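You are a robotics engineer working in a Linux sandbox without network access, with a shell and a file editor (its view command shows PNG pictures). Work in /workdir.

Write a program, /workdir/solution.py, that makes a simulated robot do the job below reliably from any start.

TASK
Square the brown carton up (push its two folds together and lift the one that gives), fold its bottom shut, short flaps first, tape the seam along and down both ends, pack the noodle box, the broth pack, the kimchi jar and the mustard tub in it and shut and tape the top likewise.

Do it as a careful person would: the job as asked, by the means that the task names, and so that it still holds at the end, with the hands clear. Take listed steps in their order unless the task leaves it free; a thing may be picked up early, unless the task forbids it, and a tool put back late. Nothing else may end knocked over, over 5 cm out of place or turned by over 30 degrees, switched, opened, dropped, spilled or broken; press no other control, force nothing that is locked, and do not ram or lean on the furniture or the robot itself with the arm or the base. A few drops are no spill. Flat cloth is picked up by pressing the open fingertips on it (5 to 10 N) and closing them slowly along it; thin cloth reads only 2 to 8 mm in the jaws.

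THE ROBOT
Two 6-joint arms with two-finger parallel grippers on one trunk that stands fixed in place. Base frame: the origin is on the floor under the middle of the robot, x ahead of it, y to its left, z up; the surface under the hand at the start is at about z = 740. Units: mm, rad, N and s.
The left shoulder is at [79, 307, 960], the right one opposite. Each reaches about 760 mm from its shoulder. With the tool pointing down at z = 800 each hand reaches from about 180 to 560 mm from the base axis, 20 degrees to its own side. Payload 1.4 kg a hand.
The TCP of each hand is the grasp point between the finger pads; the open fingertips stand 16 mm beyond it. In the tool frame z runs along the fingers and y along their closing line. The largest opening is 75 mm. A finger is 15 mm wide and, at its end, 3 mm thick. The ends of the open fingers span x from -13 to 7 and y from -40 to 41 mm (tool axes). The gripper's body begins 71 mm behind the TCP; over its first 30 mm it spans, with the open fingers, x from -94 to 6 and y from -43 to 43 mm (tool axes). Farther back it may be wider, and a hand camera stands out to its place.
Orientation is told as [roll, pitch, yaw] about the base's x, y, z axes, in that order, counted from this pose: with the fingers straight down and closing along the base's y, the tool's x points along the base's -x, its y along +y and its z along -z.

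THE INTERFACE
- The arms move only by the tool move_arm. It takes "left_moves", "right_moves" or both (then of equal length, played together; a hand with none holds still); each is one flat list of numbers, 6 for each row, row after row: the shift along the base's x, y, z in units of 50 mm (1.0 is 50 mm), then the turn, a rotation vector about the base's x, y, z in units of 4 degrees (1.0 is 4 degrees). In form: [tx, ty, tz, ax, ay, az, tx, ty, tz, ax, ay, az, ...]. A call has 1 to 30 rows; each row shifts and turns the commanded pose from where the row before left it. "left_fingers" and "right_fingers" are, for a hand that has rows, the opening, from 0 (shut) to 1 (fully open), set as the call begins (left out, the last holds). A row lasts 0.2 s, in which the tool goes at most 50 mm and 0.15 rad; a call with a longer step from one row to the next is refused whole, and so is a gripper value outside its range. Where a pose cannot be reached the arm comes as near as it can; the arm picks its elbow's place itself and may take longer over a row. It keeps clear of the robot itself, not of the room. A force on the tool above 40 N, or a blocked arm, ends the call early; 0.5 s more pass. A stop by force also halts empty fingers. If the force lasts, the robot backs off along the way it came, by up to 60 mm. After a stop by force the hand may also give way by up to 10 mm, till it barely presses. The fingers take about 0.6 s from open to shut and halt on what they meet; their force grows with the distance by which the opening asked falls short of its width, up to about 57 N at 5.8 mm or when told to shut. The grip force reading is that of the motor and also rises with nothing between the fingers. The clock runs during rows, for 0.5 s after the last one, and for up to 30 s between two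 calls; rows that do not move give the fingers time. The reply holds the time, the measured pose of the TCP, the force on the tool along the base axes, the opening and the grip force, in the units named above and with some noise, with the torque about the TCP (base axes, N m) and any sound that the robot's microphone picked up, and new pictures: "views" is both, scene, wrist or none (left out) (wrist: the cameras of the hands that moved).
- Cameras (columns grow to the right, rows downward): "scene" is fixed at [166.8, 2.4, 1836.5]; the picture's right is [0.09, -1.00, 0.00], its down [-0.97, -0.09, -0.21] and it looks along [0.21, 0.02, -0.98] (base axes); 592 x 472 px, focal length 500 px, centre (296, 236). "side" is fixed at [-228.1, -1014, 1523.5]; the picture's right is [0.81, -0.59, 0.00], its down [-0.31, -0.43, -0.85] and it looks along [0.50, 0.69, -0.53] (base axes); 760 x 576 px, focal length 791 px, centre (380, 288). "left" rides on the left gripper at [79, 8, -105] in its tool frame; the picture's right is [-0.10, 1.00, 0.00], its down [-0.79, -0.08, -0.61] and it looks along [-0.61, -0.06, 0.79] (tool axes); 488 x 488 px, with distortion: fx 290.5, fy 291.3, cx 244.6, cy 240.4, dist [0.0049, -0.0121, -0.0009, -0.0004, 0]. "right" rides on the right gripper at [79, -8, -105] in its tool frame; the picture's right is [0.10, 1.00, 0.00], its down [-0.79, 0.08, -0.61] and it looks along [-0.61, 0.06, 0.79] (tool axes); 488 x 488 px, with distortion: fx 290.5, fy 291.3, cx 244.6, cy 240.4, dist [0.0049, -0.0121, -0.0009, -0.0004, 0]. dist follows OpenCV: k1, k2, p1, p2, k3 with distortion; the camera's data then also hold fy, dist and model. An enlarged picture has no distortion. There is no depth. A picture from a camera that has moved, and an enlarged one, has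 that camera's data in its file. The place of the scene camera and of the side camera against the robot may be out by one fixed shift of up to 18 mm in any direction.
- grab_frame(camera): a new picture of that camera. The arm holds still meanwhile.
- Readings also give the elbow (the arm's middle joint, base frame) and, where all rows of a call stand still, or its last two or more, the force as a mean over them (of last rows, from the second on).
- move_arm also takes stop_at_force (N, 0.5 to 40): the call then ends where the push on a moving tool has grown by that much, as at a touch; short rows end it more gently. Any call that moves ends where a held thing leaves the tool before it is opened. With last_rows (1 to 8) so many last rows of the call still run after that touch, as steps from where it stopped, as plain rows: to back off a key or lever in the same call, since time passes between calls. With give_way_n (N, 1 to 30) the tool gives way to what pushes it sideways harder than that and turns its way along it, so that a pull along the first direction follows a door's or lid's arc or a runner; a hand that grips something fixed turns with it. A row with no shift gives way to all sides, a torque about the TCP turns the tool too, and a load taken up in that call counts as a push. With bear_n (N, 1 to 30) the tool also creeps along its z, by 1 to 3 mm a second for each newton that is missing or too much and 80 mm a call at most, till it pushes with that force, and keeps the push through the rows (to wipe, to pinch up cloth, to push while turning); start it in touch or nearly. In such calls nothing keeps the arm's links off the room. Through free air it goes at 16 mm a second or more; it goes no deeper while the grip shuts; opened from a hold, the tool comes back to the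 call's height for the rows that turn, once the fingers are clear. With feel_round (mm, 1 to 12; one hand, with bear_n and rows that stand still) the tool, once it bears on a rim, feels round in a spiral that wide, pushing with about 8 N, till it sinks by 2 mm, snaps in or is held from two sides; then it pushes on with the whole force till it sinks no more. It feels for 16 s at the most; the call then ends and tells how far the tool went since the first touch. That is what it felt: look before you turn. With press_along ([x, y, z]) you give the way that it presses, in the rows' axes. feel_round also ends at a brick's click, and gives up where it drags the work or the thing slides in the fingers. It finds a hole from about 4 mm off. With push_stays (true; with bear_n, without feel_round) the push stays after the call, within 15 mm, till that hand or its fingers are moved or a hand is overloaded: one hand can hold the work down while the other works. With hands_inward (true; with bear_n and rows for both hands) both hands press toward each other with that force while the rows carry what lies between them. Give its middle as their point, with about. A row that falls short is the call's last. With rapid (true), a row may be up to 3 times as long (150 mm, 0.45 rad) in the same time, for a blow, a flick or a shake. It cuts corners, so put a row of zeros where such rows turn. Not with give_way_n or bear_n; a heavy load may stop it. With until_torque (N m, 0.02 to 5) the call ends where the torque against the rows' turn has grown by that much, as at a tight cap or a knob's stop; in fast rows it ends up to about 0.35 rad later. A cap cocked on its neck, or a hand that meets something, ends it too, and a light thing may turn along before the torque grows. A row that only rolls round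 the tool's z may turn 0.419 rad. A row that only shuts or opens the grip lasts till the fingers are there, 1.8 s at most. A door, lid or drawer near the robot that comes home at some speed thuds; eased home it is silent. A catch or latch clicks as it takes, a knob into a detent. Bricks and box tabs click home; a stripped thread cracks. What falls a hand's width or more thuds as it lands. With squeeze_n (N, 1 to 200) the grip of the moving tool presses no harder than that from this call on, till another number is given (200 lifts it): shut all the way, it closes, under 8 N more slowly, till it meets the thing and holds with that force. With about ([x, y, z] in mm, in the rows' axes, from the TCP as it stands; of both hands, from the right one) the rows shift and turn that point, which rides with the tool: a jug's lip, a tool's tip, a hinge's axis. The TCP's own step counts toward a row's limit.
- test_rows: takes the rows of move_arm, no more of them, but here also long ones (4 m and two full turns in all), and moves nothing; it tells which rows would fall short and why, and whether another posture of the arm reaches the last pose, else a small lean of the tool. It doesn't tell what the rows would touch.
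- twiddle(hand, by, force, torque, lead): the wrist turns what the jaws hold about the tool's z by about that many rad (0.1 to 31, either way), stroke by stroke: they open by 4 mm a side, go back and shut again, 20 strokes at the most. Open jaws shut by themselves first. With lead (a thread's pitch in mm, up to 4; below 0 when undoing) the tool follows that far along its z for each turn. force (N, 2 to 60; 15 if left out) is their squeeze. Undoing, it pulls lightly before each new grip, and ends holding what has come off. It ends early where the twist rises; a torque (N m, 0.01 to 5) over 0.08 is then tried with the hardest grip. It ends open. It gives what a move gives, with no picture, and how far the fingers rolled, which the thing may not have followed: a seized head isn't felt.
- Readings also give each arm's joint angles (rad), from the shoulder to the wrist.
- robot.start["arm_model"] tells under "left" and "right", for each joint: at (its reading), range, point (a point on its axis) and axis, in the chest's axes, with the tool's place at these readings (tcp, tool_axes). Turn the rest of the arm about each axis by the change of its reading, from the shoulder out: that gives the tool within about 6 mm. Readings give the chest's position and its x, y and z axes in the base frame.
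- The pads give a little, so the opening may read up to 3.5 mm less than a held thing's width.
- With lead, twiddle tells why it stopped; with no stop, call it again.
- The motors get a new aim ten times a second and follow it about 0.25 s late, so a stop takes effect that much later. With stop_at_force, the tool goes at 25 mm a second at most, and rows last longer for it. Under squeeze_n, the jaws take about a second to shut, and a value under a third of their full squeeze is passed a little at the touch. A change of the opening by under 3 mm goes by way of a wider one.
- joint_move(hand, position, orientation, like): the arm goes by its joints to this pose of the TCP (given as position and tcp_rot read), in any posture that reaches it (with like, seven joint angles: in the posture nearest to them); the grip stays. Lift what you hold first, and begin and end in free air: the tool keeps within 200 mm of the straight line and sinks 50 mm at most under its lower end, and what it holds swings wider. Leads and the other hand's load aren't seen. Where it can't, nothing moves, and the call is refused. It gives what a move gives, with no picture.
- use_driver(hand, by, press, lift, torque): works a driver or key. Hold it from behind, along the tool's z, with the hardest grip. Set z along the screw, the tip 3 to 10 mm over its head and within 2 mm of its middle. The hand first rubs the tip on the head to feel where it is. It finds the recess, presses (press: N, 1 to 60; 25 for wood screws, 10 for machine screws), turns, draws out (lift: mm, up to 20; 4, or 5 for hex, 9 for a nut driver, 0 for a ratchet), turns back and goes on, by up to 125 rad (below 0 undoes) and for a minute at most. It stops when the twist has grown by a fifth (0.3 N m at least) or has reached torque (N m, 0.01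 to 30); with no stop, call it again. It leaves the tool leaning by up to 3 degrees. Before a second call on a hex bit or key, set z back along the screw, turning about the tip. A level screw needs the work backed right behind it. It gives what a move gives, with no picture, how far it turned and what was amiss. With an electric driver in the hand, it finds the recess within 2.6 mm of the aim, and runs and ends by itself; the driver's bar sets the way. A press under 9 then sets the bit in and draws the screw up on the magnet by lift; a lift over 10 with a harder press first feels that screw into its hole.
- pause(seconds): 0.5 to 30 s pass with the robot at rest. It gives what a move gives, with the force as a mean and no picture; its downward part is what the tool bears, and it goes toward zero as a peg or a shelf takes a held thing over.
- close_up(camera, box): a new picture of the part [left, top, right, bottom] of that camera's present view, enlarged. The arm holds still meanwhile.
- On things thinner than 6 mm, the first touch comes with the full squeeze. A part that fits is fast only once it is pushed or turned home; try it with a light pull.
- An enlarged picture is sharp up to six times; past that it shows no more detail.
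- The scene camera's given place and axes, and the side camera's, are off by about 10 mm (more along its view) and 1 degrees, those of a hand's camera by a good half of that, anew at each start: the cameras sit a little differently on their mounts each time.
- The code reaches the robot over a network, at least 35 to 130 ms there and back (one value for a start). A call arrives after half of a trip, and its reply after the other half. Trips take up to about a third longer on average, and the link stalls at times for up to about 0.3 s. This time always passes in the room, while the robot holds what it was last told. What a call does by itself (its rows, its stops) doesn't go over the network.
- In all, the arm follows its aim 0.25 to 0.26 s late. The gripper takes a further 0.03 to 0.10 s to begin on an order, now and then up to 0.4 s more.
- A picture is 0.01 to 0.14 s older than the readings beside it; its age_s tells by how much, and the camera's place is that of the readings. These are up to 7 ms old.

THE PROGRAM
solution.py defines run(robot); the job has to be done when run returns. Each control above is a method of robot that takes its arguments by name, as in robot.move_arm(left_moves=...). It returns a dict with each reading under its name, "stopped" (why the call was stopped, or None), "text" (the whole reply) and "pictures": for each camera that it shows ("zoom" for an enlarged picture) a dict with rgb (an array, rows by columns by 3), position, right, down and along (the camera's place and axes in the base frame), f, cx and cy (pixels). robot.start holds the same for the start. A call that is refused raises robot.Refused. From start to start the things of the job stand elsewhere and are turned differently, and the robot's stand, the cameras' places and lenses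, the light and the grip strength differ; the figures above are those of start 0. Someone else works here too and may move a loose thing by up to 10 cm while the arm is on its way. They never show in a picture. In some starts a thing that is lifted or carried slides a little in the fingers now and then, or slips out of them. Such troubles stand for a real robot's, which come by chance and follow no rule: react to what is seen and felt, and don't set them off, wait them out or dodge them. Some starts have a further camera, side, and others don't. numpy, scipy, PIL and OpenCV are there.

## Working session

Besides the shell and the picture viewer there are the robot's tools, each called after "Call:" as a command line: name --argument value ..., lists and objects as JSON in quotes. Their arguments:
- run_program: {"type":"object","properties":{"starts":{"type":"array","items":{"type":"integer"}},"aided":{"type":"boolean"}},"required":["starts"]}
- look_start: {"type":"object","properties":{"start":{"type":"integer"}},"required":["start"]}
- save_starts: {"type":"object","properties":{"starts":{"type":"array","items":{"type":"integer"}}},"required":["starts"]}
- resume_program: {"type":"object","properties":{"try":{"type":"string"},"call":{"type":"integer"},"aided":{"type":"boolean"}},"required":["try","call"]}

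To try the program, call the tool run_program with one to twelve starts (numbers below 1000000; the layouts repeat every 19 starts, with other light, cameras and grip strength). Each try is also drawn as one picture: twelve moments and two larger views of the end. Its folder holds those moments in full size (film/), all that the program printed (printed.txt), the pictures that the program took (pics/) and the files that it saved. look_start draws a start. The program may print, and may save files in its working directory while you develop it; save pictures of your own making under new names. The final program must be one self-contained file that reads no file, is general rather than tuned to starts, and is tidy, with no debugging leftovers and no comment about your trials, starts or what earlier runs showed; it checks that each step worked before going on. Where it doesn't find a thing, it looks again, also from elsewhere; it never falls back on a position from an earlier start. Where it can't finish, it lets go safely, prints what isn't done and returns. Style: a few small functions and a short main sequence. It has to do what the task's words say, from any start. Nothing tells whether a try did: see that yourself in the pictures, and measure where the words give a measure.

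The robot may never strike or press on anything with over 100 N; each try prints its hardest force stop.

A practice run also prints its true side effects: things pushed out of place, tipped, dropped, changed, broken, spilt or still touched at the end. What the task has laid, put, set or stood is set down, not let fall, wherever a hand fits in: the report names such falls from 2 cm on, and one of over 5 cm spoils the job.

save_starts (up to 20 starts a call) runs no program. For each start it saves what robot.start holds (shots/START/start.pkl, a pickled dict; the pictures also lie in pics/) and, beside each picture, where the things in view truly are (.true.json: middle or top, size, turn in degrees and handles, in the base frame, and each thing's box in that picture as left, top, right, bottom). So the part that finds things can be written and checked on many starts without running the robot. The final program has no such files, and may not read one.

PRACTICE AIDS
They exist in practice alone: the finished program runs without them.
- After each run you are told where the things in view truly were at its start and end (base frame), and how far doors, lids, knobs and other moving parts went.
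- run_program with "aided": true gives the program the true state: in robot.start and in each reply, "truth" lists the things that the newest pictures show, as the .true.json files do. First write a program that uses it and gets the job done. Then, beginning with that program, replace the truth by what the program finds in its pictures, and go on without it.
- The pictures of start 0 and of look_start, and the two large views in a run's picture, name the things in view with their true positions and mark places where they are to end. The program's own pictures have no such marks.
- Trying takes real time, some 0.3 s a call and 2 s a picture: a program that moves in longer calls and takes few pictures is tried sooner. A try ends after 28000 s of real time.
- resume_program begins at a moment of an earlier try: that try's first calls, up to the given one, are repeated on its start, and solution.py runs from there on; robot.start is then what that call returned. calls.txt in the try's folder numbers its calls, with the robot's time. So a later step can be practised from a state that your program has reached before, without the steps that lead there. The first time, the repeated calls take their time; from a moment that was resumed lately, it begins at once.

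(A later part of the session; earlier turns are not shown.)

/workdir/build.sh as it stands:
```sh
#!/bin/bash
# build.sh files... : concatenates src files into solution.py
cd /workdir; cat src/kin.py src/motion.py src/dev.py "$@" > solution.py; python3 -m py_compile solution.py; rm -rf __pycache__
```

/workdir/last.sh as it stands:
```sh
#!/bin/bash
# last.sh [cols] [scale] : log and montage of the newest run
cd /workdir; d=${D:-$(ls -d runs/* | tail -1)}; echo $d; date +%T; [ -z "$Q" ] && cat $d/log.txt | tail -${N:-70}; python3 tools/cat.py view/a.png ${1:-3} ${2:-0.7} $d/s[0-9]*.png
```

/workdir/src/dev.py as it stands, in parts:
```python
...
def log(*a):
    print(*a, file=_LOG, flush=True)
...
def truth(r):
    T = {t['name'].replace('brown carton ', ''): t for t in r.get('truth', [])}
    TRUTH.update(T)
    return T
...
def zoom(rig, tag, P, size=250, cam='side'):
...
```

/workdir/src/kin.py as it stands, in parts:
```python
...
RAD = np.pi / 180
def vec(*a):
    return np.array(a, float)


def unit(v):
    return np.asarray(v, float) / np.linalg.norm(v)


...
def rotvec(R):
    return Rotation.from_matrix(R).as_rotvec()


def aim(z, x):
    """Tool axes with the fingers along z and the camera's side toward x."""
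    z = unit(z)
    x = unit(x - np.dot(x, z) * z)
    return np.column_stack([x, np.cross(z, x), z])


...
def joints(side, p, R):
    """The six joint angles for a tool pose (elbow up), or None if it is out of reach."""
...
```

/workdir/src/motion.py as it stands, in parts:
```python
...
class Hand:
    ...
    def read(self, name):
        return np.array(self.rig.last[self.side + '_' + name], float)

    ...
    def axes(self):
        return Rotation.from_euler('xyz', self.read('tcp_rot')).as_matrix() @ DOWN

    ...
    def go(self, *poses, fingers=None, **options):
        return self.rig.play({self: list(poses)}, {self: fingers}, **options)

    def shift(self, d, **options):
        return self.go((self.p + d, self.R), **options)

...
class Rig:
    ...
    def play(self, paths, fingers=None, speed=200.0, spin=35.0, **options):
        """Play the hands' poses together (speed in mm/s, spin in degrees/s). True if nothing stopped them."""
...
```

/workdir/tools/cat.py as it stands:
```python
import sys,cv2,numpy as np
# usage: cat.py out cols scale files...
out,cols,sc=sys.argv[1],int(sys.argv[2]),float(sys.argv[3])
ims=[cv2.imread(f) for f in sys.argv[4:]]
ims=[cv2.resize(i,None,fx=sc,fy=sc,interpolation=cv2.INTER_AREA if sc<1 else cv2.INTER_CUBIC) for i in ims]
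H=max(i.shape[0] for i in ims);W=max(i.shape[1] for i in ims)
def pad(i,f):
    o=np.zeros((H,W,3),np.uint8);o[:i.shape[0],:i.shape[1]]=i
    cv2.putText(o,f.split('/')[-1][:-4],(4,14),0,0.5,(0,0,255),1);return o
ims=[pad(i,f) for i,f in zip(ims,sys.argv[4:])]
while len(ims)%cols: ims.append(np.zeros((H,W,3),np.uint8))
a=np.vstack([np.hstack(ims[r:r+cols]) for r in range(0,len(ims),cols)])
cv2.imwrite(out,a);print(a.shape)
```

Call:
run_program --starts '[6]' --aided true

```text
start 6: the program ran to its end; ended at 26 s after 24 calls; force stops 0; side effects: none; picture: runs/005_start6/film.png
truly, at the start (base frame, mm): brown carton middle [396.0, -35.0, 742.0], turned -90.0 degrees; noodle box middle [411.0, 259.0, 757.0], turned -8.0 degrees; brown carton inside top [346.0, -35.0, 818.0], turned -90.0 degrees; broth pack middle [429.0, 158.0, 772.0], turned -113.0 degrees; kimchi jar middle [604.0, 205.0, 770.0], turned -64.0 degrees; mustard tub middle [568.0, 332.0, 760.0], turned -113.0 degrees; brown carton front bottom flap middle [302.0, -35.0, 742.0], turned to 0.0 degrees (shut 90.0, open 0.0); brown carton left bottom flap middle [306.0, 0.0, 748.0], turned to 0.0 degrees (shut 90.0, open 0.0); brown carton back bottom flap middle [301.0, -185.0, 751.0], turned to 0.0 degrees (shut 90.0, open 0.0); brown carton left wall middle [396.0, 0.0, 748.0], turned to 2.0 degrees (shut 90.0, open 0.0); brown carton right bottom flap middle [305.0, -220.0, 744.0], turned to -0.0 degrees (shut 90.0, open 0.0); brown carton back wall middle [395.0, -185.0, 751.0], turned to 178.0 degrees (shut 90.0, open 0.0); splash pan middle [375.0, 410.0, 749.0], turned -78.0 degrees; brown carton right wall middle [395.0, -221.0, 744.0], turned to 2.0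 degrees (shut 90.0, open 0.0); brown carton left top flap middle [486.0, -1.0, 748.0], turned to 0.0 degrees (shut 90.0, open 0.0); brown carton front top flap middle [490.0, -36.0, 742.0], turned to 0.0 degrees (shut 90.0, open 0.0)
truly, at the end (base frame, mm): brown carton middle [396.0, -13.0, 742.0], turned -90.0 degrees; noodle box middle [411.0, 259.0, 757.0], turned -8.0 degrees; brown carton inside top [346.0, -12.0, 818.0], turned -90.0 degrees; broth pack middle [429.0, 158.0, 772.0], turned -113.0 degrees; kimchi jar middle [604.0, 205.0, 770.0], turned -64.0 degrees; mustard tub middle [568.0, 332.0, 760.0], turned -113.0 degrees; brown carton left wall middle [396.0, 22.0, 748.0], turned to 2.0 degrees (shut 90.0, open 0.0); brown carton left bottom flap middle [306.0, 23.0, 748.0], turned to 0.0 degrees (shut 90.0, open 0.0); brown carton left top flap middle [486.0, 22.0, 748.0], turned to 0.0 degrees (shut 90.0, open 0.0); brown carton front bottom flap middle [302.0, -12.0, 742.0], turned to 0.0 degrees (shut 90.0, open 0.0); brown carton front top flap middle [490.0, -13.0, 742.0], turned to 0.0 degrees (shut 90.0, open 0.0); brown carton back wall middle [395.0, -163.0, 751.0], turned to 178.0 degrees (shut 90.0, open 0.0); brown carton right wall middle [395.0, -198.0, 744.0], turned to 2.0 degrees (shut 90.0, open 0.0); brown carton back bottom flap middle [301.0, -162.0, 751.0], turned to 0.0 degrees (shut 90.0, open 0.0); brown carton right bottom flap middle [305.0, -197.0, 744.0], turned to -0.0 degrees (shut 90.0, open 0.0); brown carton back top flap middle [489.0, -163.0, 751.0], turned to 0.0 degrees (shut 90.0, open 0.0)
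truly, parts that move: brown carton front bottom flap turns from 90 (shut) to 0 (open) degrees: 0 at the start, 0 to 0 on the way, 0 at the end; brown carton left bottom flap turns from 90 (shut) to 0 (open) degrees: 0 at the start, 0 to 0 on the way, 0 at the end; brown carton back bottom flap turns from 90 (shut) to 0 (open) degrees: 0 at the start, 0 to 0 on the way, 0 at the end; brown carton left wall turns from 90 (shut) to 0 (open) degrees: 2 at the start, 2 to 2 on the way, 2 at the end; brown carton right bottom flap turns from 90 (shut) to 0 (open) degrees: -0 at the start, -0 to -0 on the way, -0 at the end; brown carton back wall turns from 90 (shut) to 0 (open) degrees: 178 at the start, 178 to 178 on the way, 178 at the end; brown carton right wall turns from 90 (shut) to 0 (open) degrees: 2 at the start, 2 to 2 on the way, 2 at the end; brown carton left top flap turns from 90 (shut) to 0 (open) degrees: 0 at the start, 0 to 0 on the way, 0 at the end
```

```bash
cd /workdir; ./last.sh 3 0.6
```

```text
runs/005_start6
19:05:36
  t2.2 l p[388 104 913] e[0. 1. 1.] er0.2 F[-0.  0.  1.] w0.0 sl1.06 | r p[ 389 -323  913] e[1. 1. 1.] er0.2 F[-1.  2. -0.] w0.0 sl0.59 
  t3.6 l p[388 104 784] e[-0.  1.  2.] er0.2 F[-1. -0.  1.] w0.0 sl0.88 | r p[ 388 -325  782] e[-0. -1.  0.] er0.2 F[-0.  0.  1.] w0.0 sl0.89 
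  t5.1 l p[388 102 775] e[-0. -2.  0.] er0.9 F[ 1. -0. -2.] w0.0 sl0.87 STOP stopped in row 5 (left hand): the force on the tool changed by as much as was asked; the commanded pose now li
  t5.9 l p[387 103 776] e[-1. -0. -0.] er0.7 F[-0.  0. -1.] w0.0 sl0.87 
  t8.1 r p[ 387 -323  759] e[-1.  0.  0.] er0.2 F[-0. -0.  0.] w0.0 sl0.89 STOP stopped in row 8 (right hand): the force on the tool changed by as much as was asked; the commanded pose now l
  t8.9 r p[ 387 -323  760] e[-1.  1. -1.] er0.3 F[ 0. -2.  0.] w0.0 sl0.89 
TRUTH down rW=2 lW=2 bW=178 lB=0 rB=-0 fB=0 bB=0 lT=0 rT=-0 brown carton [396.0, -35.0, 742.0] yaw-90.0 tilt0 red tape gun [490.0, -385.0, 769.0] yaw-1.0 tilt0
  t10.2 l p[386  85 776] e[-2.  0. -1.] er0.9 F[-0. -0.  1.] w0.0 sl0.89 
  t12.8 r p[ 387 -285  760] e[-1. -2. -1.] er0.3 F[ 0. -1. -2.] w0.0 sl0.90 
TRUTH touch rW=2 lW=2 bW=178 lB=0 rB=-0 fB=0 bB=0 lT=0 rT=-0 fT=0 brown carton [396.0, -16.0, 742.0] yaw-90.0 tilt0
  t14.3 r p[ 387 -282  780] e[-1. -2. -2.] er0.3 F[-0. -1. -1.] w0.0 sl0.90 
TRUTH a8 rW=2 lW=2 bW=178 lB=0 rB=-0 fB=0 bB=0 lT=0 rT=-0 fT=0 brown carton [396.0, -13.0, 742.0] yaw-90.0 tilt0
  t15.8 r p[ 387 -273  811] e[-1. -1. -1.] er0.2 F[0. 0. 0.] w0.0 sl0.91 
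TRUTH a20 rW=2 lW=2 bW=178 lB=0 rB=-0 fB=0 bB=0 lT=0 rT=-0 fT=0 brown carton [396.0, -13.0, 742.0] yaw-90.0 tilt0
  t18.0 r p[ 388 -247  856] e[-0. -1. -2.] er0.3 F[1. 1. 0.] w0.0 sl0.92 
TRUTH a40 rW=2 lW=2 bW=178 lB=0 rB=-0 fB=0 bB=0 lT=0 rT=-0 fT=0 brown carton [396.0, -13.0, 742.0] yaw-90.0 tilt0
  t20.3 r p[ 388 -207  890] e[ 0. -0. -1.] er0.3 F[-0. -1. -0.] w0.0 sl0.95 
TRUTH a60 rW=2 lW=2 bW=178 lB=0 rB=-0 fB=0 bB=0 lT=0 rT=-0 fT=0 brown carton [396.0, -13.0, 742.0] yaw-90.0 tilt0
  t22.6 r p[ 386 -132  911] e[-2. -0.  0.] er0.3 F[-1.  0. -0.] w0.0 sl1.03 
TRUTH a90 rW=2 lW=2 bW=178 lB=0 rB=-0 fB=0 bB=0 lT=0 fT=0 bT=0 brown carton [396.0, -13.0, 742.0] yaw-90.0 tilt0
  t24.9 r p[387 -81 901] e[-1. -1. -1.] er0.3 F[-1. -1. -0.] w0.0 sl1.07 
TRUTH a110 rW=2 lW=2 bW=178 lB=0 rB=-0 fB=0 bB=0 lT=0 fT=0 bT=0 brown carton [396.0, -13.0, 742.0] yaw-90.0 tilt0
  t26.2 r p[ 387 -181  959] e[-1. -1. -3.] er0.1 F[-1.  0. -1.] w0.0 sl0.74 
TRUTH free rW=2 lW=2 bW=178 lB=0 rB=-0 fB=0 bB=0 lT=0 fT=0 bT=0 brown carton [396.0, -13.0, 742.0] yaw-90.0 tilt0
(1038, 1368, 3)
```

View /workdir/view/a.png

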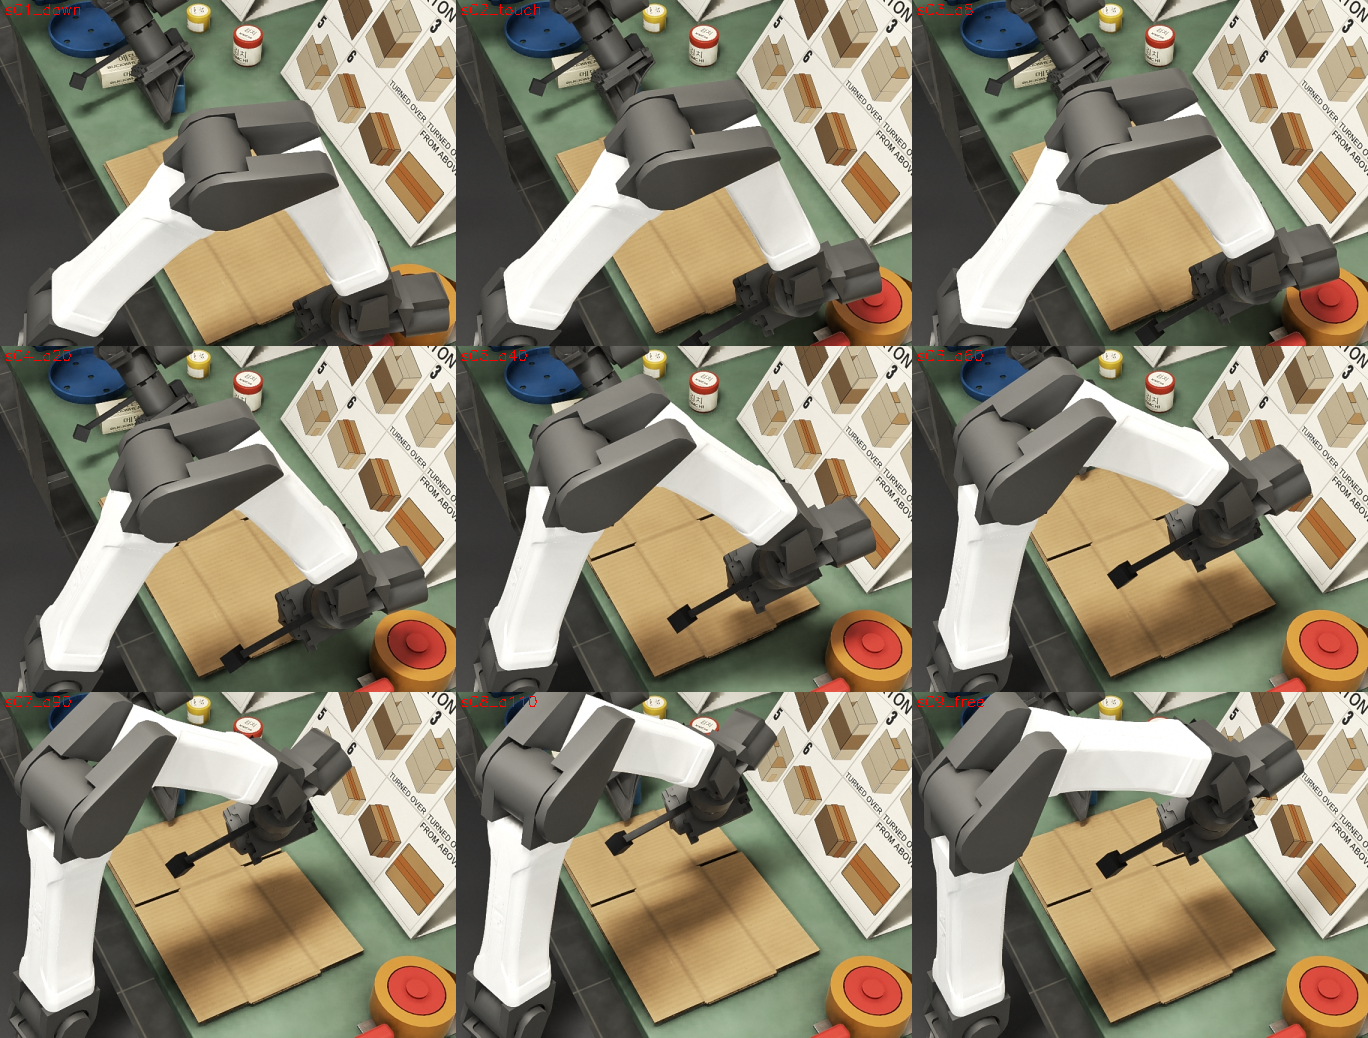

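```bash
cd /workdir; cat > exp/e1.py <<'E'

def tip(P, Rm): return (np.array(P, float) - Rm @ vec(-3, 0, 16), Rm)
def run(robot):
    rig = Rig(robot); L, R = rig.left, rig.right
    # start 6: folds at y=75 and y=-295, x=395
    T, pic = zoom(rig, 'gun', (490, -385, 770), 170, 'scene')
    pickle.dump(pic, open('gun.pkl', 'wb'))
    T, pic = zoom(rig, 'gunhead', (610, -385, 770), 60, 'scene')
    pickle.dump(pic, open('gunhead.pkl', 'wb'))
    x = 385.
    RL = aim((0.35, -0.35, -0.85), -X)
    RR = aim((0.25, 0.55, -0.8), -X)
    C = (x, -100, 820)
    rig.play({L: [tip((x, 90, 900), RL)], R: [tip((x, -315, 900), RR)]}, {L: 0, R: 0})
    rig.play({L: [tip((x, 90, 770), RL)], R: [tip((x, -315, 770), RR)]})
    for h in (L, R):
        h.shift(-40 * Z, speed=20, stop_at_force=4)
        h.shift(1 * Z)
    L.shift(-13 * Y, speed=30)
    R.shift(40 * Y, speed=20, stop_at_force=6)
    zoom(rig, 'touch', C, cam='scene')
    p0 = R.p.copy()
    for a in (8, 20, 50, 90):
        a0 = getattr(run, 'a', 0); run.a = a
        R.go(*[(p0 + vec(0, 150 * (1 - np.cos(b * RAD)) + 2, 150 * np.sin(b * RAD)), RR) for b in np.linspace(a0, a, 5)[1:]], speed=50)
        zoom(rig, 'a%d' % a, C, cam='scene')
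    R.shift(vec(0, -100, 60))
    zoom(rig, 'free', C, cam='scene')
E
./build.sh exp/e1.py
```

```text
(no output)
```

Call:
run_program --starts '[6]' --aided true

```text
start 6: the program ran to its end; ended at 23 s after 21 calls; force stops 0; side effects: none; picture: runs/006_start6/film.png
truly, at the start (base frame, mm): brown carton middle [396.0, -35.0, 742.0], turned -90.0 degrees; noodle box middle [411.0, 259.0, 757.0], turned -8.0 degrees; brown carton inside top [346.0, -35.0, 818.0], turned -90.0 degrees; broth pack middle [429.0, 158.0, 772.0], turned -113.0 degrees; kimchi jar middle [604.0, 205.0, 770.0], turned -64.0 degrees; mustard tub middle [568.0, 332.0, 760.0], turned -113.0 degrees; brown carton front bottom flap middle [302.0, -35.0, 742.0], turned to 0.0 degrees (shut 90.0, open 0.0); brown carton left bottom flap middle [306.0, 0.0, 748.0], turned to 0.0 degrees (shut 90.0, open 0.0); brown carton back bottom flap middle [301.0, -185.0, 751.0], turned to 0.0 degrees (shut 90.0, open 0.0); brown carton left wall middle [396.0, 0.0, 748.0], turned to 2.0 degrees (shut 90.0, open 0.0); brown carton right bottom flap middle [305.0, -220.0, 744.0], turned to -0.0 degrees (shut 90.0, open 0.0); brown carton back wall middle [395.0, -185.0, 751.0], turned to 178.0 degrees (shut 90.0, open 0.0); splash pan middle [375.0, 410.0, 749.0], turned -78.0 degrees; brown carton right wall middle [395.0, -221.0, 744.0], turned to 2.0 degrees (shut 90.0, open 0.0); brown carton left top flap middle [486.0, -1.0, 748.0], turned to 0.0 degrees (shut 90.0, open 0.0); brown carton front top flap middle [490.0, -36.0, 742.0], turned to 0.0 degrees (shut 90.0, open 0.0)
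truly, at the end (base frame, mm): brown carton middle [413.0, -19.0, 742.0], turned -83.0 degrees; noodle box middle [411.0, 259.0, 757.0], turned -8.0 degrees; brown carton inside top [364.0, -26.0, 818.0], turned -83.0 degrees; broth pack middle [429.0, 158.0, 772.0], turned -113.0 degrees; kimchi jar middle [604.0, 205.0, 770.0], turned -64.0 degrees; mustard tub middle [568.0, 332.0, 760.0], turned -113.0 degrees; brown carton left wall middle [409.0, 15.0, 748.0], turned to 2.0 degrees (shut 90.0, open 0.0); brown carton left bottom flap middle [320.0, 4.0, 748.0], turned to 0.1 degrees (shut 90.0, open 0.0); brown carton left top flap middle [498.0, 27.0, 748.0], turned to 0.1 degrees (shut 90.0, open 0.0); brown carton front bottom flap middle [320.0, -31.0, 742.0], turned to 0.0 degrees (shut 90.0, open 0.0); brown carton front top flap middle [507.0, -8.0, 742.0], turned to 0.0 degrees (shut 90.0, open 0.0); red tape gun middle [490.0, -385.0, 769.0], turned -1.0 degrees; brown carton right wall middle [437.0, -203.0, 744.0], turned to 2.0 degrees (shut 90.0, open 0.0); brown carton right bottom flap middle [347.0, -214.0, 744.0], turned to -0.0 degrees (shut 90.0, open 0.0); brown carton back wall middle [432.0, -168.0, 751.0], turned to 178.0 degrees (shut 90.0, open 0.0); brown carton back bottom flap middle [339.0, -180.0, 751.0], turned to 0.4 degrees (shut 90.0, open 0.0)
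truly, parts that move: brown carton front bottom flap turns from 90 (shut) to 0 (open) degrees: 0 at the start, 0 to 0 on the way, 0 at the end; brown carton left bottom flap turns from 90 (shut) to 0 (open) degrees: 0 at the start, 0 to 0.1 on the way, 0.1 at the end; brown carton back bottom flap turns from 90 (shut) to 0 (open) degrees: 0 at the start, 0 to 0.4 on the way, 0.4 at the end; brown carton left wall turns from 90 (shut) to 0 (open) degrees: 2 at the start, 2 to 2 on the way, 2 at the end; brown carton right bottom flap turns from 90 (shut) to 0 (open) degrees: -0 at the start, -0 to -0 on the way, -0 at the end; brown carton back wall turns from 90 (shut) to 0 (open) degrees: 178 at the start, 178 to 178 on the way, 178 at the end; brown carton right wall turns from 90 (shut) to 0 (open) degrees: 2 at the start, 2 to 2 on the way, 2 at the end; brown carton left top flap turns from 90 (shut) to 0 (open) degrees: 0 at the start, 0 to 0.1 on the way, 0.1 at the end
```

```bash
cd /workdir; ./last.sh 3 0.85
```

```text
runs/006_start6
19:07:55
TRUTH gun rW=2 lW=2 bW=178 lB=0 rB=-0 fB=0 bB=0 lT=0 fT=0 brown carton [396.0, -35.0, 742.0] yaw-90.0 tilt0
TRUTH gunhead rW=2 lW=2 bW=178 lB=0 rB=-0 fB=0 bB=0 lT=0 fT=0 brown carton [396.0, -35.0, 742.0] yaw-90.0 tilt0
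  t2.4 l p[376  96 913] e[-0.  1.  0.] er0.3 F[0. 0. 1.] w0.0 sl1.04 | r p[ 379 -322  913] e[1. 1. 1.] er0.2 F[-1.  2. -0.] w0.0 sl0.59 
  t3.8 l p[376  95 784] e[-1. -0.  1.] er0.3 F[-1. -0.  1.] w0.0 sl0.81 | r p[ 377 -324  783] e[-1. -1.  0.] er0.2 F[-2.  0.  1.] w0.0 sl0.89 
  t6.3 l p[376  95 751] e[-1. -1.  0.] er0.3 F[ 1. -1.  2.] w0.0 sl0.79 STOP stopped in row 10 (left hand): the force on the tool changed by as much as was asked; the commanded pose now l
  t7.1 l p[376  95 752] e[-1. -1.  0.] er0.3 F[ 0. -1.  0.] w0.0 sl0.79 
  t9.3 r p[ 377 -322  759] e[-1.  1.  0.] er0.6 F[ 0.  0. -1.] w0.0 sl0.89 STOP stopped in row 8 (right hand): the force on the tool changed by as much as was asked; the commanded pose now l
  t10.1 r p[ 376 -323  760] e[-2.  1. -0.] er0.6 F[ 0. -1. -1.] w0.0 sl0.89 
  t11.3 l p[377  82 752] e[ 0. -0.  0.] er0.3 F[-1.  1.  1.] w0.0 sl0.82 
  t13.4 r p[ 376 -306  759] e[-2.  0. -1.] er0.6 F[ 1. -1. -1.] w0.0 sl0.89 STOP stopped in row 7 (right hand): the force on the tool changed by as much as was asked; the commanded pose now l
TRUTH touch rW=2 lW=2 bW=178 lB=0 rB=-0 fB=0 bB=0 lT=0 rT=-0 brown carton [396.0, -37.0, 742.0] yaw-90.0 tilt0 red tape gun [490.0, -385.0, 769.0] yaw-1.0 tilt0
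  t14.8 r p[ 378 -304  778] e[-0. -2. -4.] er0.8 F[ 0. -2. -1.] w0.0 sl0.89 
TRUTH a8 rW=2 lW=2 bW=178 lB=0 rB=-0 fB=0 bB=0 lT=0 rT=-0 brown carton [396.0, -36.0, 747.0] yaw-90.0 tilt3 red tape gun [490.0, -385.0, 769.0] yaw-1.0 tilt0
  t16.3 r p[ 379 -298  808] e[ 1. -4. -4.] er1.6 F[-1. -1. -0.] w0.0 sl0.90 
TRUTH a20 rW=2 lW=2 bW=178 lB=0 rB=-0 fB=0 bB=0 lT=0 rT=-0 brown carton [397.0, -33.0, 756.0] yaw-90.0 tilt7 red tape gun [490.0, -385.0, 769.0] yaw-1.0 tilt0
  t18.6 r p[ 389 -280  863] e[ 11. -29. -12.] er10.0 F[  1. -14.   3.] w0.0 sl0.92 
TRUTH a50 rW=2 lW=2 bW=178 lB=0 rB=-0 fB=0 bB=0 lT=0 rT=-0 fT=-0 brown carton [401.0, -28.0, 772.0] yaw-88.0 tilt16
  t21.6 r p[ 420 -259  891] e[ 42. -10.  14.] er30.4 F[ 1. -1.  0.] w0.0 sl0.92 STOP stopped in row 12 (right hand): the arm was blocked (hand on something outside); the commanded pose is now the
TRUTH a90 rW=2 lW=2 bW=178 lB=0 rB=-0 fB=0 bB=0 lT=0 rT=-0 fT=0 brown carton [413.0, -19.0, 742.0] yaw-83.0 tilt0
  t22.9 r p[ 416 -350  950] e[38. -1. 14.] er27.0 F[-2.  2. -1.] w0.0 sl0.43 
TRUTH free rW=2 lW=2 bW=178 lB=0 rB=-0 fB=0 bB=0 lT=0 fT=0 brown carton [413.0, -19.0, 742.0] yaw-83.0 tilt0 red tape gun [490.0, -385.0, 769.0] yaw-1.0 tilt0
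(1203, 1509, 3)
```

View /workdir/view/a.png

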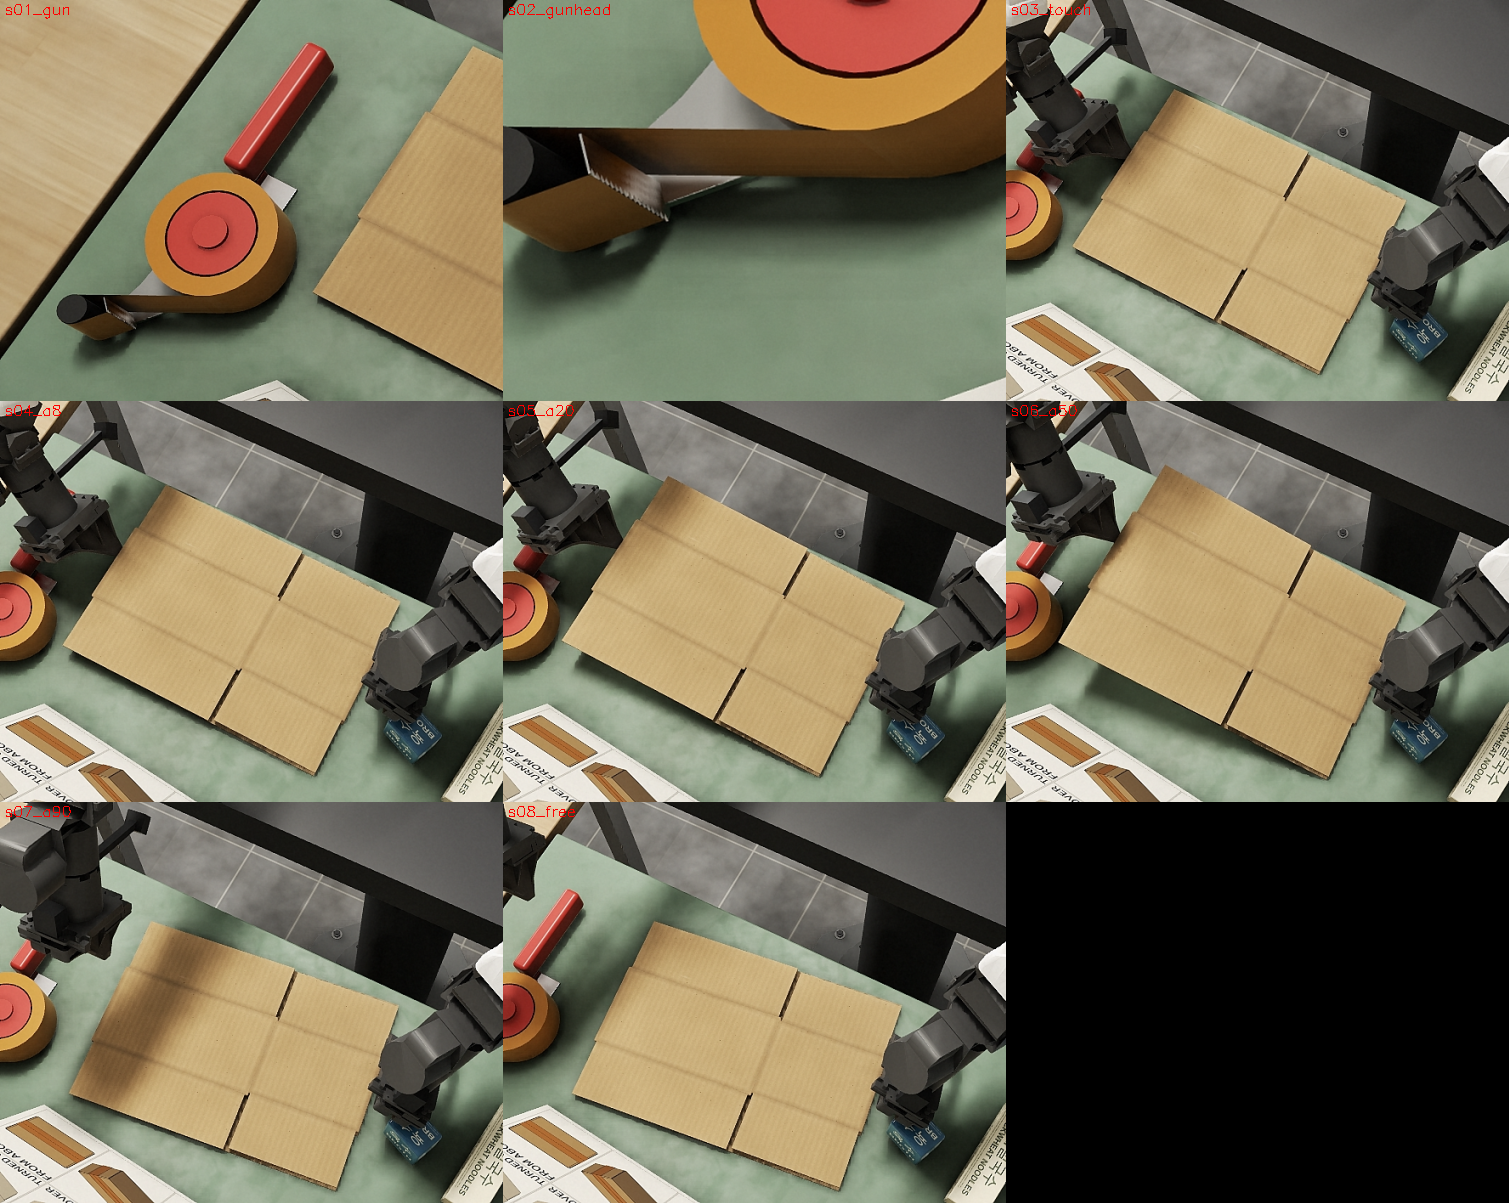

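```bash
cd /workdir
cat > exp/e2.py <<'E'

def tip(P, Rm): return (np.array(P, float) - Rm @ vec(-3, 0, 16), Rm)
def run(robot):
    rig = Rig(robot); L, R = rig.left, rig.right
    T = truth(robot.start)
    u = -unit(T['back wall']['axis']); v = np.cross(Z, u)
    fr = np.array(T['back wall']['pivot']); fr[2] = 740; fl = fr + 370 * v
    C = (fr + fl) / 2 + 60 * Z
    RL = aim(-0.78 * v - 0.62 * Z, -u)
    RR = aim(0.78 * v - 0.62 * Z, -u)
    rig.play({L: [tip(fl + 15 * v + 160 * Z, RL)], R: [tip(fr - 15 * v + 160 * Z, RR)]}, {L: 0, R: 0})
    rig.play({L: [tip(fl + 15 * v + 25 * Z, RL)], R: [tip(fr - 15 * v + 25 * Z, RR)]})
    for h in (L, R):
        h.shift(-40 * Z, speed=20, stop_at_force=4)
        h.shift(1 * Z)
    zoom(rig, 'down', C, cam='scene')
    rig.play({L: [(L.p - 12 * v, RL)], R: [(R.p + 12 * v, RR)]}, speed=30)
    for k in range(8):
        rig.play({L: [(L.p - 5 * v + 3 * Z*(k>0), RL)], R: [(R.p + 5 * v + 3 * Z*(k>0), RR)]}, speed=30)
        log(R.read('joint angles') - np.insert(joints('right', R.p, R.R), 2, 0), np.round((R.read('joint angles') - np.insert(joints('right', R.p, R.R), 2, 0)) / RAD, 1))
        zoom(rig, 'k%d' % k, C, cam='scene')
E
./build.sh exp/e2.py
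```

```text
(no output)
```

Call:
run_program --starts '[8]' --aided true

```text
start 8: the program ran to its end; ended at 16 s after 24 calls; force stops 0; side effects: none; picture: runs/007_start8/film.png
truly, at the start (base frame, mm): brown carton middle [305.0, -16.0, 742.0], turned -78.0 degrees; noodle box middle [541.0, 230.0, 757.0], turned -3.0 degrees; brown carton inside top [256.0, -26.0, 818.0], turned -78.0 degrees; broth pack middle [497.0, 374.0, 772.0], turned 140.0 degrees; kimchi jar middle [381.0, 232.0, 770.0], turned -80.0 degrees; mustard tub middle [249.0, 254.0, 760.0], turned 129.0 degrees; brown carton left wall middle [297.0, 19.0, 748.0], turned to 2.0 degrees (shut 90.0, open 0.0); brown carton left bottom flap middle [209.0, 0.0, 748.0], turned to 0.0 degrees (shut 90.0, open 0.0); brown carton front bottom flap middle [213.0, -35.0, 742.0], turned to 0.0 degrees (shut 90.0, open 0.0); brown carton left top flap middle [385.0, 38.0, 748.0], turned to 0.0 degrees (shut 90.0, open 0.0); brown carton front top flap middle [396.0, 4.0, 742.0], turned to 0.0 degrees (shut 90.0, open 0.0); brown carton back wall middle [336.0, -162.0, 751.0], turned to 178.0 degrees (shut 90.0, open 0.0); brown carton back bottom flap middle [245.0, -182.0, 751.0], turned to 0.0 degrees (shut 90.0, open 0.0); brown carton right wall middle [344.0, -197.0, 744.0], turned to 2.0 degrees (shut 90.0, open 0.0); brown carton back top flap middle [428.0, -142.0, 751.0], turned to 0.0 degrees (shut 90.0, open 0.0); splash pan middle [325.0, 410.0, 749.0], turned -78.0 degrees
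truly, at the end (base frame, mm): brown carton middle [305.0, -16.0, 742.0], turned -78.0 degrees; noodle box middle [541.0, 230.0, 757.0], turned -3.0 degrees; brown carton inside top [256.0, -26.0, 818.0], turned -78.0 degrees; broth pack middle [497.0, 374.0, 772.0], turned 140.0 degrees; kimchi jar middle [381.0, 232.0, 770.0], turned -80.0 degrees; mustard tub middle [249.0, 254.0, 760.0], turned 129.0 degrees; brown carton right wall middle [344.0, -197.0, 744.0], turned to 2.0 degrees (shut 90.0, open 0.0); brown carton left wall middle [297.0, 19.0, 748.0], turned to 2.0 degrees (shut 90.0, open 0.0); brown carton back wall middle [336.0, -162.0, 751.0], turned to 178.0 degrees (shut 90.0, open 0.0); brown carton right bottom flap middle [256.0, -215.0, 744.0], turned to -0.0 degrees (shut 90.0, open 0.0); brown carton right top flap middle [432.0, -178.0, 744.0], turned to -0.0 degrees (shut 90.0, open 0.0); brown carton left top flap middle [385.0, 38.0, 748.0], turned to 0.0 degrees (shut 90.0, open 0.0); brown carton left bottom flap middle [209.0, 0.0, 748.0], turned to 0.0 degrees (shut 90.0, open 0.0); brown carton back bottom flap middle [245.0, -182.0, 751.0], turned to 0.0 degrees (shut 90.0, open 0.0); brown carton back top flap middle [428.0, -142.0, 751.0], turned to 0.0 degrees (shut 90.0, open 0.0); red tape gun middle [411.0, -367.0, 769.0], turned 8.0 degrees
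truly, parts that move: brown carton left wall turns from 90 (shut) to 0 (open) degrees: 2 at the start, 2 to 2 on the way, 2 at the end; brown carton left bottom flap turns from 90 (shut) to 0 (open) degrees: 0 at the start, 0 to 0 on the way, 0 at the end; brown carton front bottom flap turns from 90 (shut) to 0 (open) degrees: 0 at the start, 0 to 0 on the way, 0 at the end; brown carton left top flap turns from 90 (shut) to 0 (open) degrees: 0 at the start, 0 to 0 on the way, 0 at the end; brown carton front top flap turns from 90 (shut) to 0 (open) degrees: 0 at the start, 0 to 0 on the way, 0 at the end; brown carton back wall turns from 90 (shut) to 0 (open) degrees: 178 at the start, 178 to 178 on the way, 178 at the end; brown carton back bottom flap turns from 90 (shut) to 0 (open) degrees: 0 at the start, 0 to 0 on the way, 0 at the end; brown carton right wall turns from 90 (shut) to 0 (open) degrees: 2 at the start, 2 to 2 on the way, 2 at the end
```

```bash
cd /workdir; ./last.sh 3 0.7
```

```text
runs/007_start8
19:10:37
  t2.3 l p[274 119 910] e[0. 1. 0.] er0.4 F[1. 0. 0.] w0.0 sl0.54 | r p[ 364 -299  908] e[ 1. -1. -2.] er0.6 F[-2.  1.  0.] w0.0 sl-0.01 
  t3.7 l p[273 119 805] e[-1.  1.  0.] er0.3 F[-0.  0.  0.] w0.0 sl0.39 | r p[ 365 -295  788] e[2. 2. 0.] er2.5 F[-2. -4. 18.] w0.0 sl0.34 
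     ! left hand out of reach, approached as far as the arm can: row 4 (row 4: the arm would meet the robot's body; short by 32.0 mm and 0.0 rad)
  t4.7 l p[273 119 805] e[-1.  1.  0.] er0.3 F[ 1. -0.  1.] w0.0 sl0.39 
     ! left hand out of reach, approached as far as the arm can: row 2 (row 2: the arm would meet the robot's body; short by 4.0 mm and 0.0 rad)
  t5.5 l p[273 119 805] e[-0.  1. -1.] er0.3 F[-1. -0.  0.] w0.0 sl0.39 
  t6.5 r p[ 365 -293  792] e[2. 5. 4.] er4.1 F[ 1. -1.  2.] w0.0 sl0.34 STOP stopped in row 2 (right hand): the force on the tool changed by as much as was asked; the commanded pose now l
  t7.3 r p[ 365 -293  792] e[2. 5. 3.] er4.1 F[ 0. -1.  3.] w0.0 sl0.34 
TRUTH down rW=2 lW=2 bW=178 lB=0 rB=-0 bB=0 lT=0 rT=-0 bT=0 brown carton [305.0, -16.0, 742.0] yaw-78.0 tilt0 red tape gun [411.0, -367.0, 769.0] yaw8.0 tilt0
  t8.5 l p[274 107 806] e[-2.  1. -0.] er0.2 F[-1.  0.  0.] w0.0 sl0.40 | r p[ 364 -283  791] e[3. 3. 2.] er3.6 F[ 1. -2.  5.] w0.0 sl0.38 
  t9.3 l p[276 102 805] e[-1.  1. -1.] er0.3 F[-1. -1.  0.] w0.0 sl0.40 | r p[ 363 -277  792] e[4. 4. 3.] er3.6 F[ 1. -2.  5.] w0.0 sl0.40 
[-0.   0.   0.  -0.   0.  -0.1 -0. ] [-0.5  1.3  0.  -1.2  1.6 -3.2 -1.7]
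TRUTH k0 rW=2 lW=2 bW=178 lB=0 rB=-0 bB=0 lT=0 rT=-0 bT=0 brown carton [305.0, -16.0, 742.0] yaw-78.0 tilt0 red tape gun [410.0, -361.0, 772.0] yaw8.0 tilt9
  t10.2 l p[277  98 807] e[-1.  1. -2.] er0.2 F[-1.  0. -1.] w0.0 sl0.41 | r p[ 361 -273  793] e[2. 3. 1.] er3.3 F[ 1. -1. -1.] w0.0 sl0.41 
[-0.  0.  0. -0.  0. -0. -0.] [-0.6  1.5  0.  -1.   1.5 -2.9 -1.7]
TRUTH k1 rW=2 lW=2 bW=178 lB=0 rB=-0 bB=0 lT=0 rT=-0 bT=0 brown carton [305.0, -16.0, 742.0] yaw-78.0 tilt0 red tape gun [411.0, -367.0, 769.0] yaw8.0 tilt0
  t11.1 l p[278  93 810] e[-1.  1. -2.] er0.3 F[ 1.  1. -2.] w0.0 sl0.42 | r p[ 359 -269  795] e[ 2.  2. -0.] er3.0 F[ 1. -1. -1.] w0.0 sl0.42 
[-0.  0.  0. -0.  0. -0. -0.] [-0.6  1.5  0.  -1.   1.3 -2.6 -1.6]
TRUTH k2 rW=2 lW=2 bW=178 lB=0 rB=-0 bB=0 lT=0 rT=-0 bT=0 brown carton [305.0, -16.0, 742.0] yaw-78.0 tilt0 red tape gun [411.0, -367.0, 769.0] yaw8.0 tilt0
  t12.1 l p[279  88 814] e[-1.  1. -1.] er0.3 F[ 0.  0. -2.] w0.0 sl0.43 | r p[ 358 -264  797] e[ 2.  3. -1.] er2.9 F[ 0. -0.  0.] w0.0 sl0.43 
[-0.  0.  0. -0.  0. -0. -0.] [-0.4  1.5  0.  -0.9  1.1 -2.5 -1.5]
TRUTH k3 rW=2 lW=2 bW=178 lB=0 rB=-0 bB=0 lT=0 rT=-0 bT=0 brown carton [305.0, -16.0, 742.0] yaw-78.0 tilt0 red tape gun [411.0, -367.0, 769.0] yaw8.0 tilt0
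  t13.0 l p[280  84 816] e[-1.  2. -2.] er0.3 F[-1.  1. -0.] w0.0 sl0.43 | r p[ 357 -259  801] e[ 2.  3. -0.] er2.8 F[ 0. -1.  0.] w0.0 sl0.44 
[-0.  0.  0. -0.  0. -0. -0.] [-0.5  1.3  0.  -0.8  0.9 -2.5 -1.4]
TRUTH k4 rW=2 lW=2 bW=178 lB=0 rB=-0 bB=0 lT=0 rT=-0 bT=0 brown carton [305.0, -16.0, 742.0] yaw-78.0 tilt0 red tape gun [411.0, -367.0, 769.0] yaw8.0 tilt0
  t13.9 l p[282  79 820] e[-1.  2. -2.] er0.3 F[-0. -0. -2.] w0.0 sl0.44 | r p[ 355 -254  803] e[ 1.  2. -1.] er2.9 F[ 1. -1. -1.] w0.0 sl0.45 
[-0.  0.  0. -0.  0. -0. -0.] [-0.5  1.4  0.  -0.7  0.8 -2.5 -1.5]
TRUTH k5 rW=2 lW=2 bW=178 lB=0 rB=-0 bB=0 lT=0 rT=-0 bT=0 brown carton [305.0, -16.0, 742.0] yaw-78.0 tilt0 red tape gun [411.0, -367.0, 769.0] yaw8.0 tilt0
  t14.8 l p[283  73 823] e[-1.  1. -1.] er0.3 F[-0.  0. -0.] w0.0 sl0.45 | r p[ 355 -249  807] e[ 2.  2. -0.] er2.8 F[ 1. -1. -1.] w0.0 sl0.46 
[-0.  0.  0. -0.  0. -0. -0.] [-0.5  1.3  0.  -0.6  0.8 -2.4 -1.3]
TRUTH k6 rW=2 lW=2 bW=178 lB=0 rB=-0 bB=0 lT=0 rT=-0 bT=0 brown carton [305.0, -16.0, 742.0] yaw-78.0 tilt0 red tape gun [411.0, -367.0, 769.0] yaw8.0 tilt0
  t15.8 l p[284  69 827] e[-1.  2. -0.] er0.3 F[-0. -0. -0.] w0.0 sl0.46 | r p[ 354 -244  810] e[ 2.  3. -0.] er2.8 F[ 1. -0.  0.] w0.0 sl0.47 
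[-0.  0.  0. -0.  0. -0. -0.] [-0.5  1.4  0.  -0.7  0.7 -2.5 -1.3]
TRUTH k7 rW=2 lW=2 bW=178 lB=0 rB=-0 bB=0 lT=0 rT=-0 bT=0 brown carton [305.0, -16.0, 742.0] yaw-78.0 tilt0 red tape gun [411.0, -367.0, 769.0] yaw8.0 tilt0
(990, 1242, 3)
```

View /workdir/view/a.png

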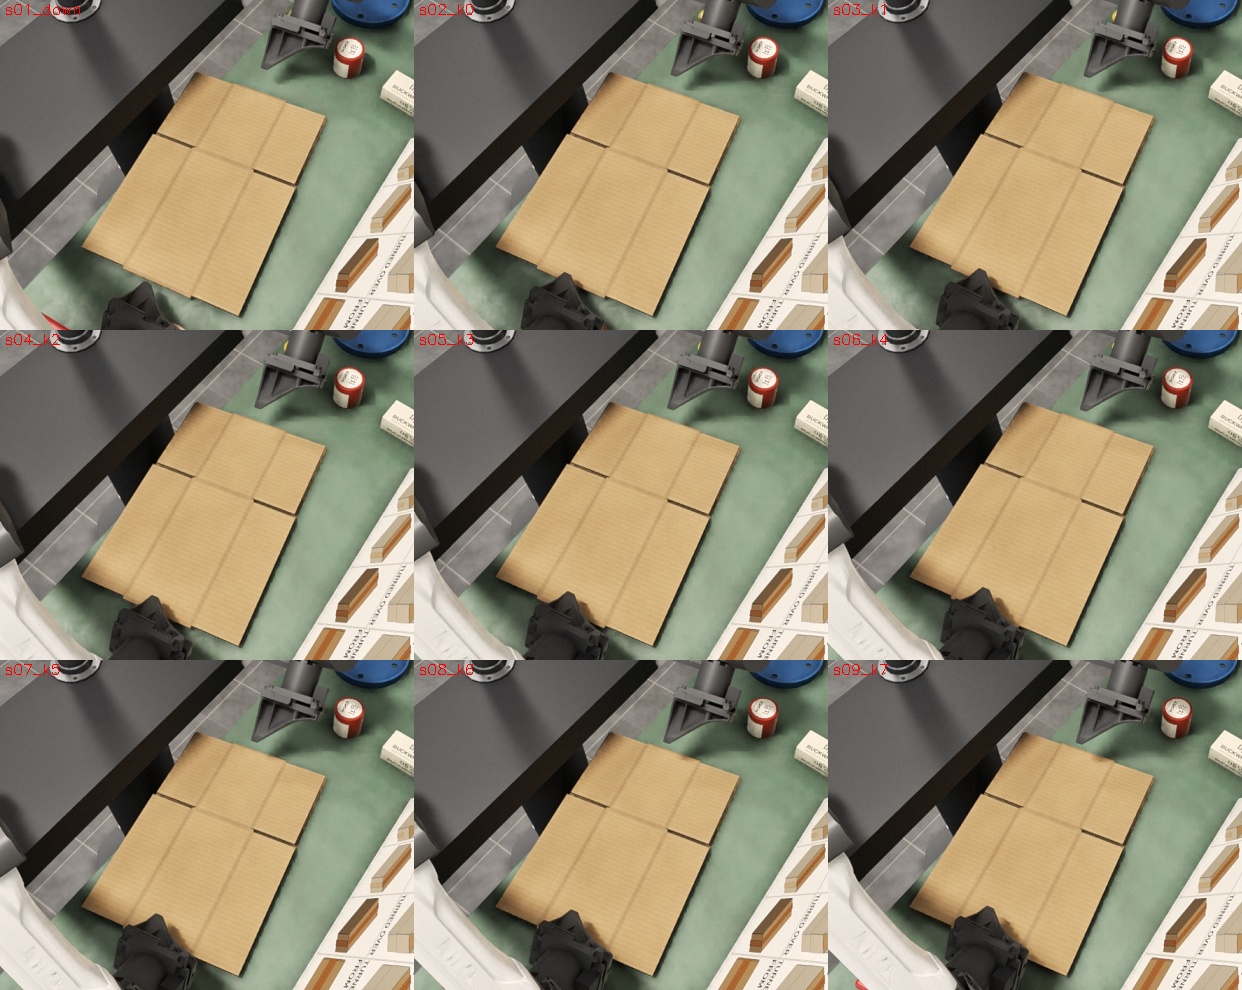

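```bash
cd /workdir
cat >> src/dev.py <<'E'
def tip(P, Rm): return (np.array(P, float) - Rm @ vec(-3, 0, 16), Rm)
def tip_at(h): return h.at + h.axes @ vec(-3, 0, 16)
E
cat > exp/e2.py <<'E'

def run(robot):
    rig = Rig(robot); L, R = rig.left, rig.right
    x = 390.
    RL = aim((0.3, -0.38, -0.85), -X)
    RR = aim((0.1, 0.55, -0.8), -X)
    C = (x, -100, 800)
    rig.play({L: [tip((x, 88, 900), RL)], R: [tip((x, -312, 900), RR)]}, {L: 0, R: 0})
    rig.play({L: [tip((x, 88, 760), RL)], R: [tip((x, -312, 760), RR)]})
    for h in (L, R):
        h.shift(-40 * Z, speed=20, stop_at_force=4)
    want = {h: (tip_at(h), h.R) for h in (L, R)}
    rig.play({L: [(L.p - 13 * Y, RL)], R: [(R.p + 17 * Y, RR)]}, speed=30)
    for k in range(9):
        paths = {}
        for h, s in ((L, -1), (R, 1)):
            P, Rw = want[h]
            now = tip_at(h)
            dR = Rotation.from_rotvec(0.7 * rotvec(Rw @ h.axes.T)).as_matrix()
            W = h.p - h.R @ vec(44, 0, 166)
            Rn = dR @ h.R
            p = W + Rn @ vec(44, 0, 166)
            # keep the wrist where it would be without a load
            Wnow = h.at - h.axes @ vec(44, 0, 166)
            Wwant = vec(P[0], now[1], P[2]) - Rw @ vec(41, 0, 182)
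            paths[h] = [(p + 0.7 * (Wwant - Wnow) + s * 4 * Y, Rn)]
        rig.play(paths, speed=40)
        log('tips', tip_at(L), tip_at(R), R.read('torque') * 10)
        T, _ = zoom(rig, 'k%d' % k, C, cam='scene')
        if T['back wall']['now'] < 170: break
E
./build.sh exp/e2.py
```

```text
(no output)
```

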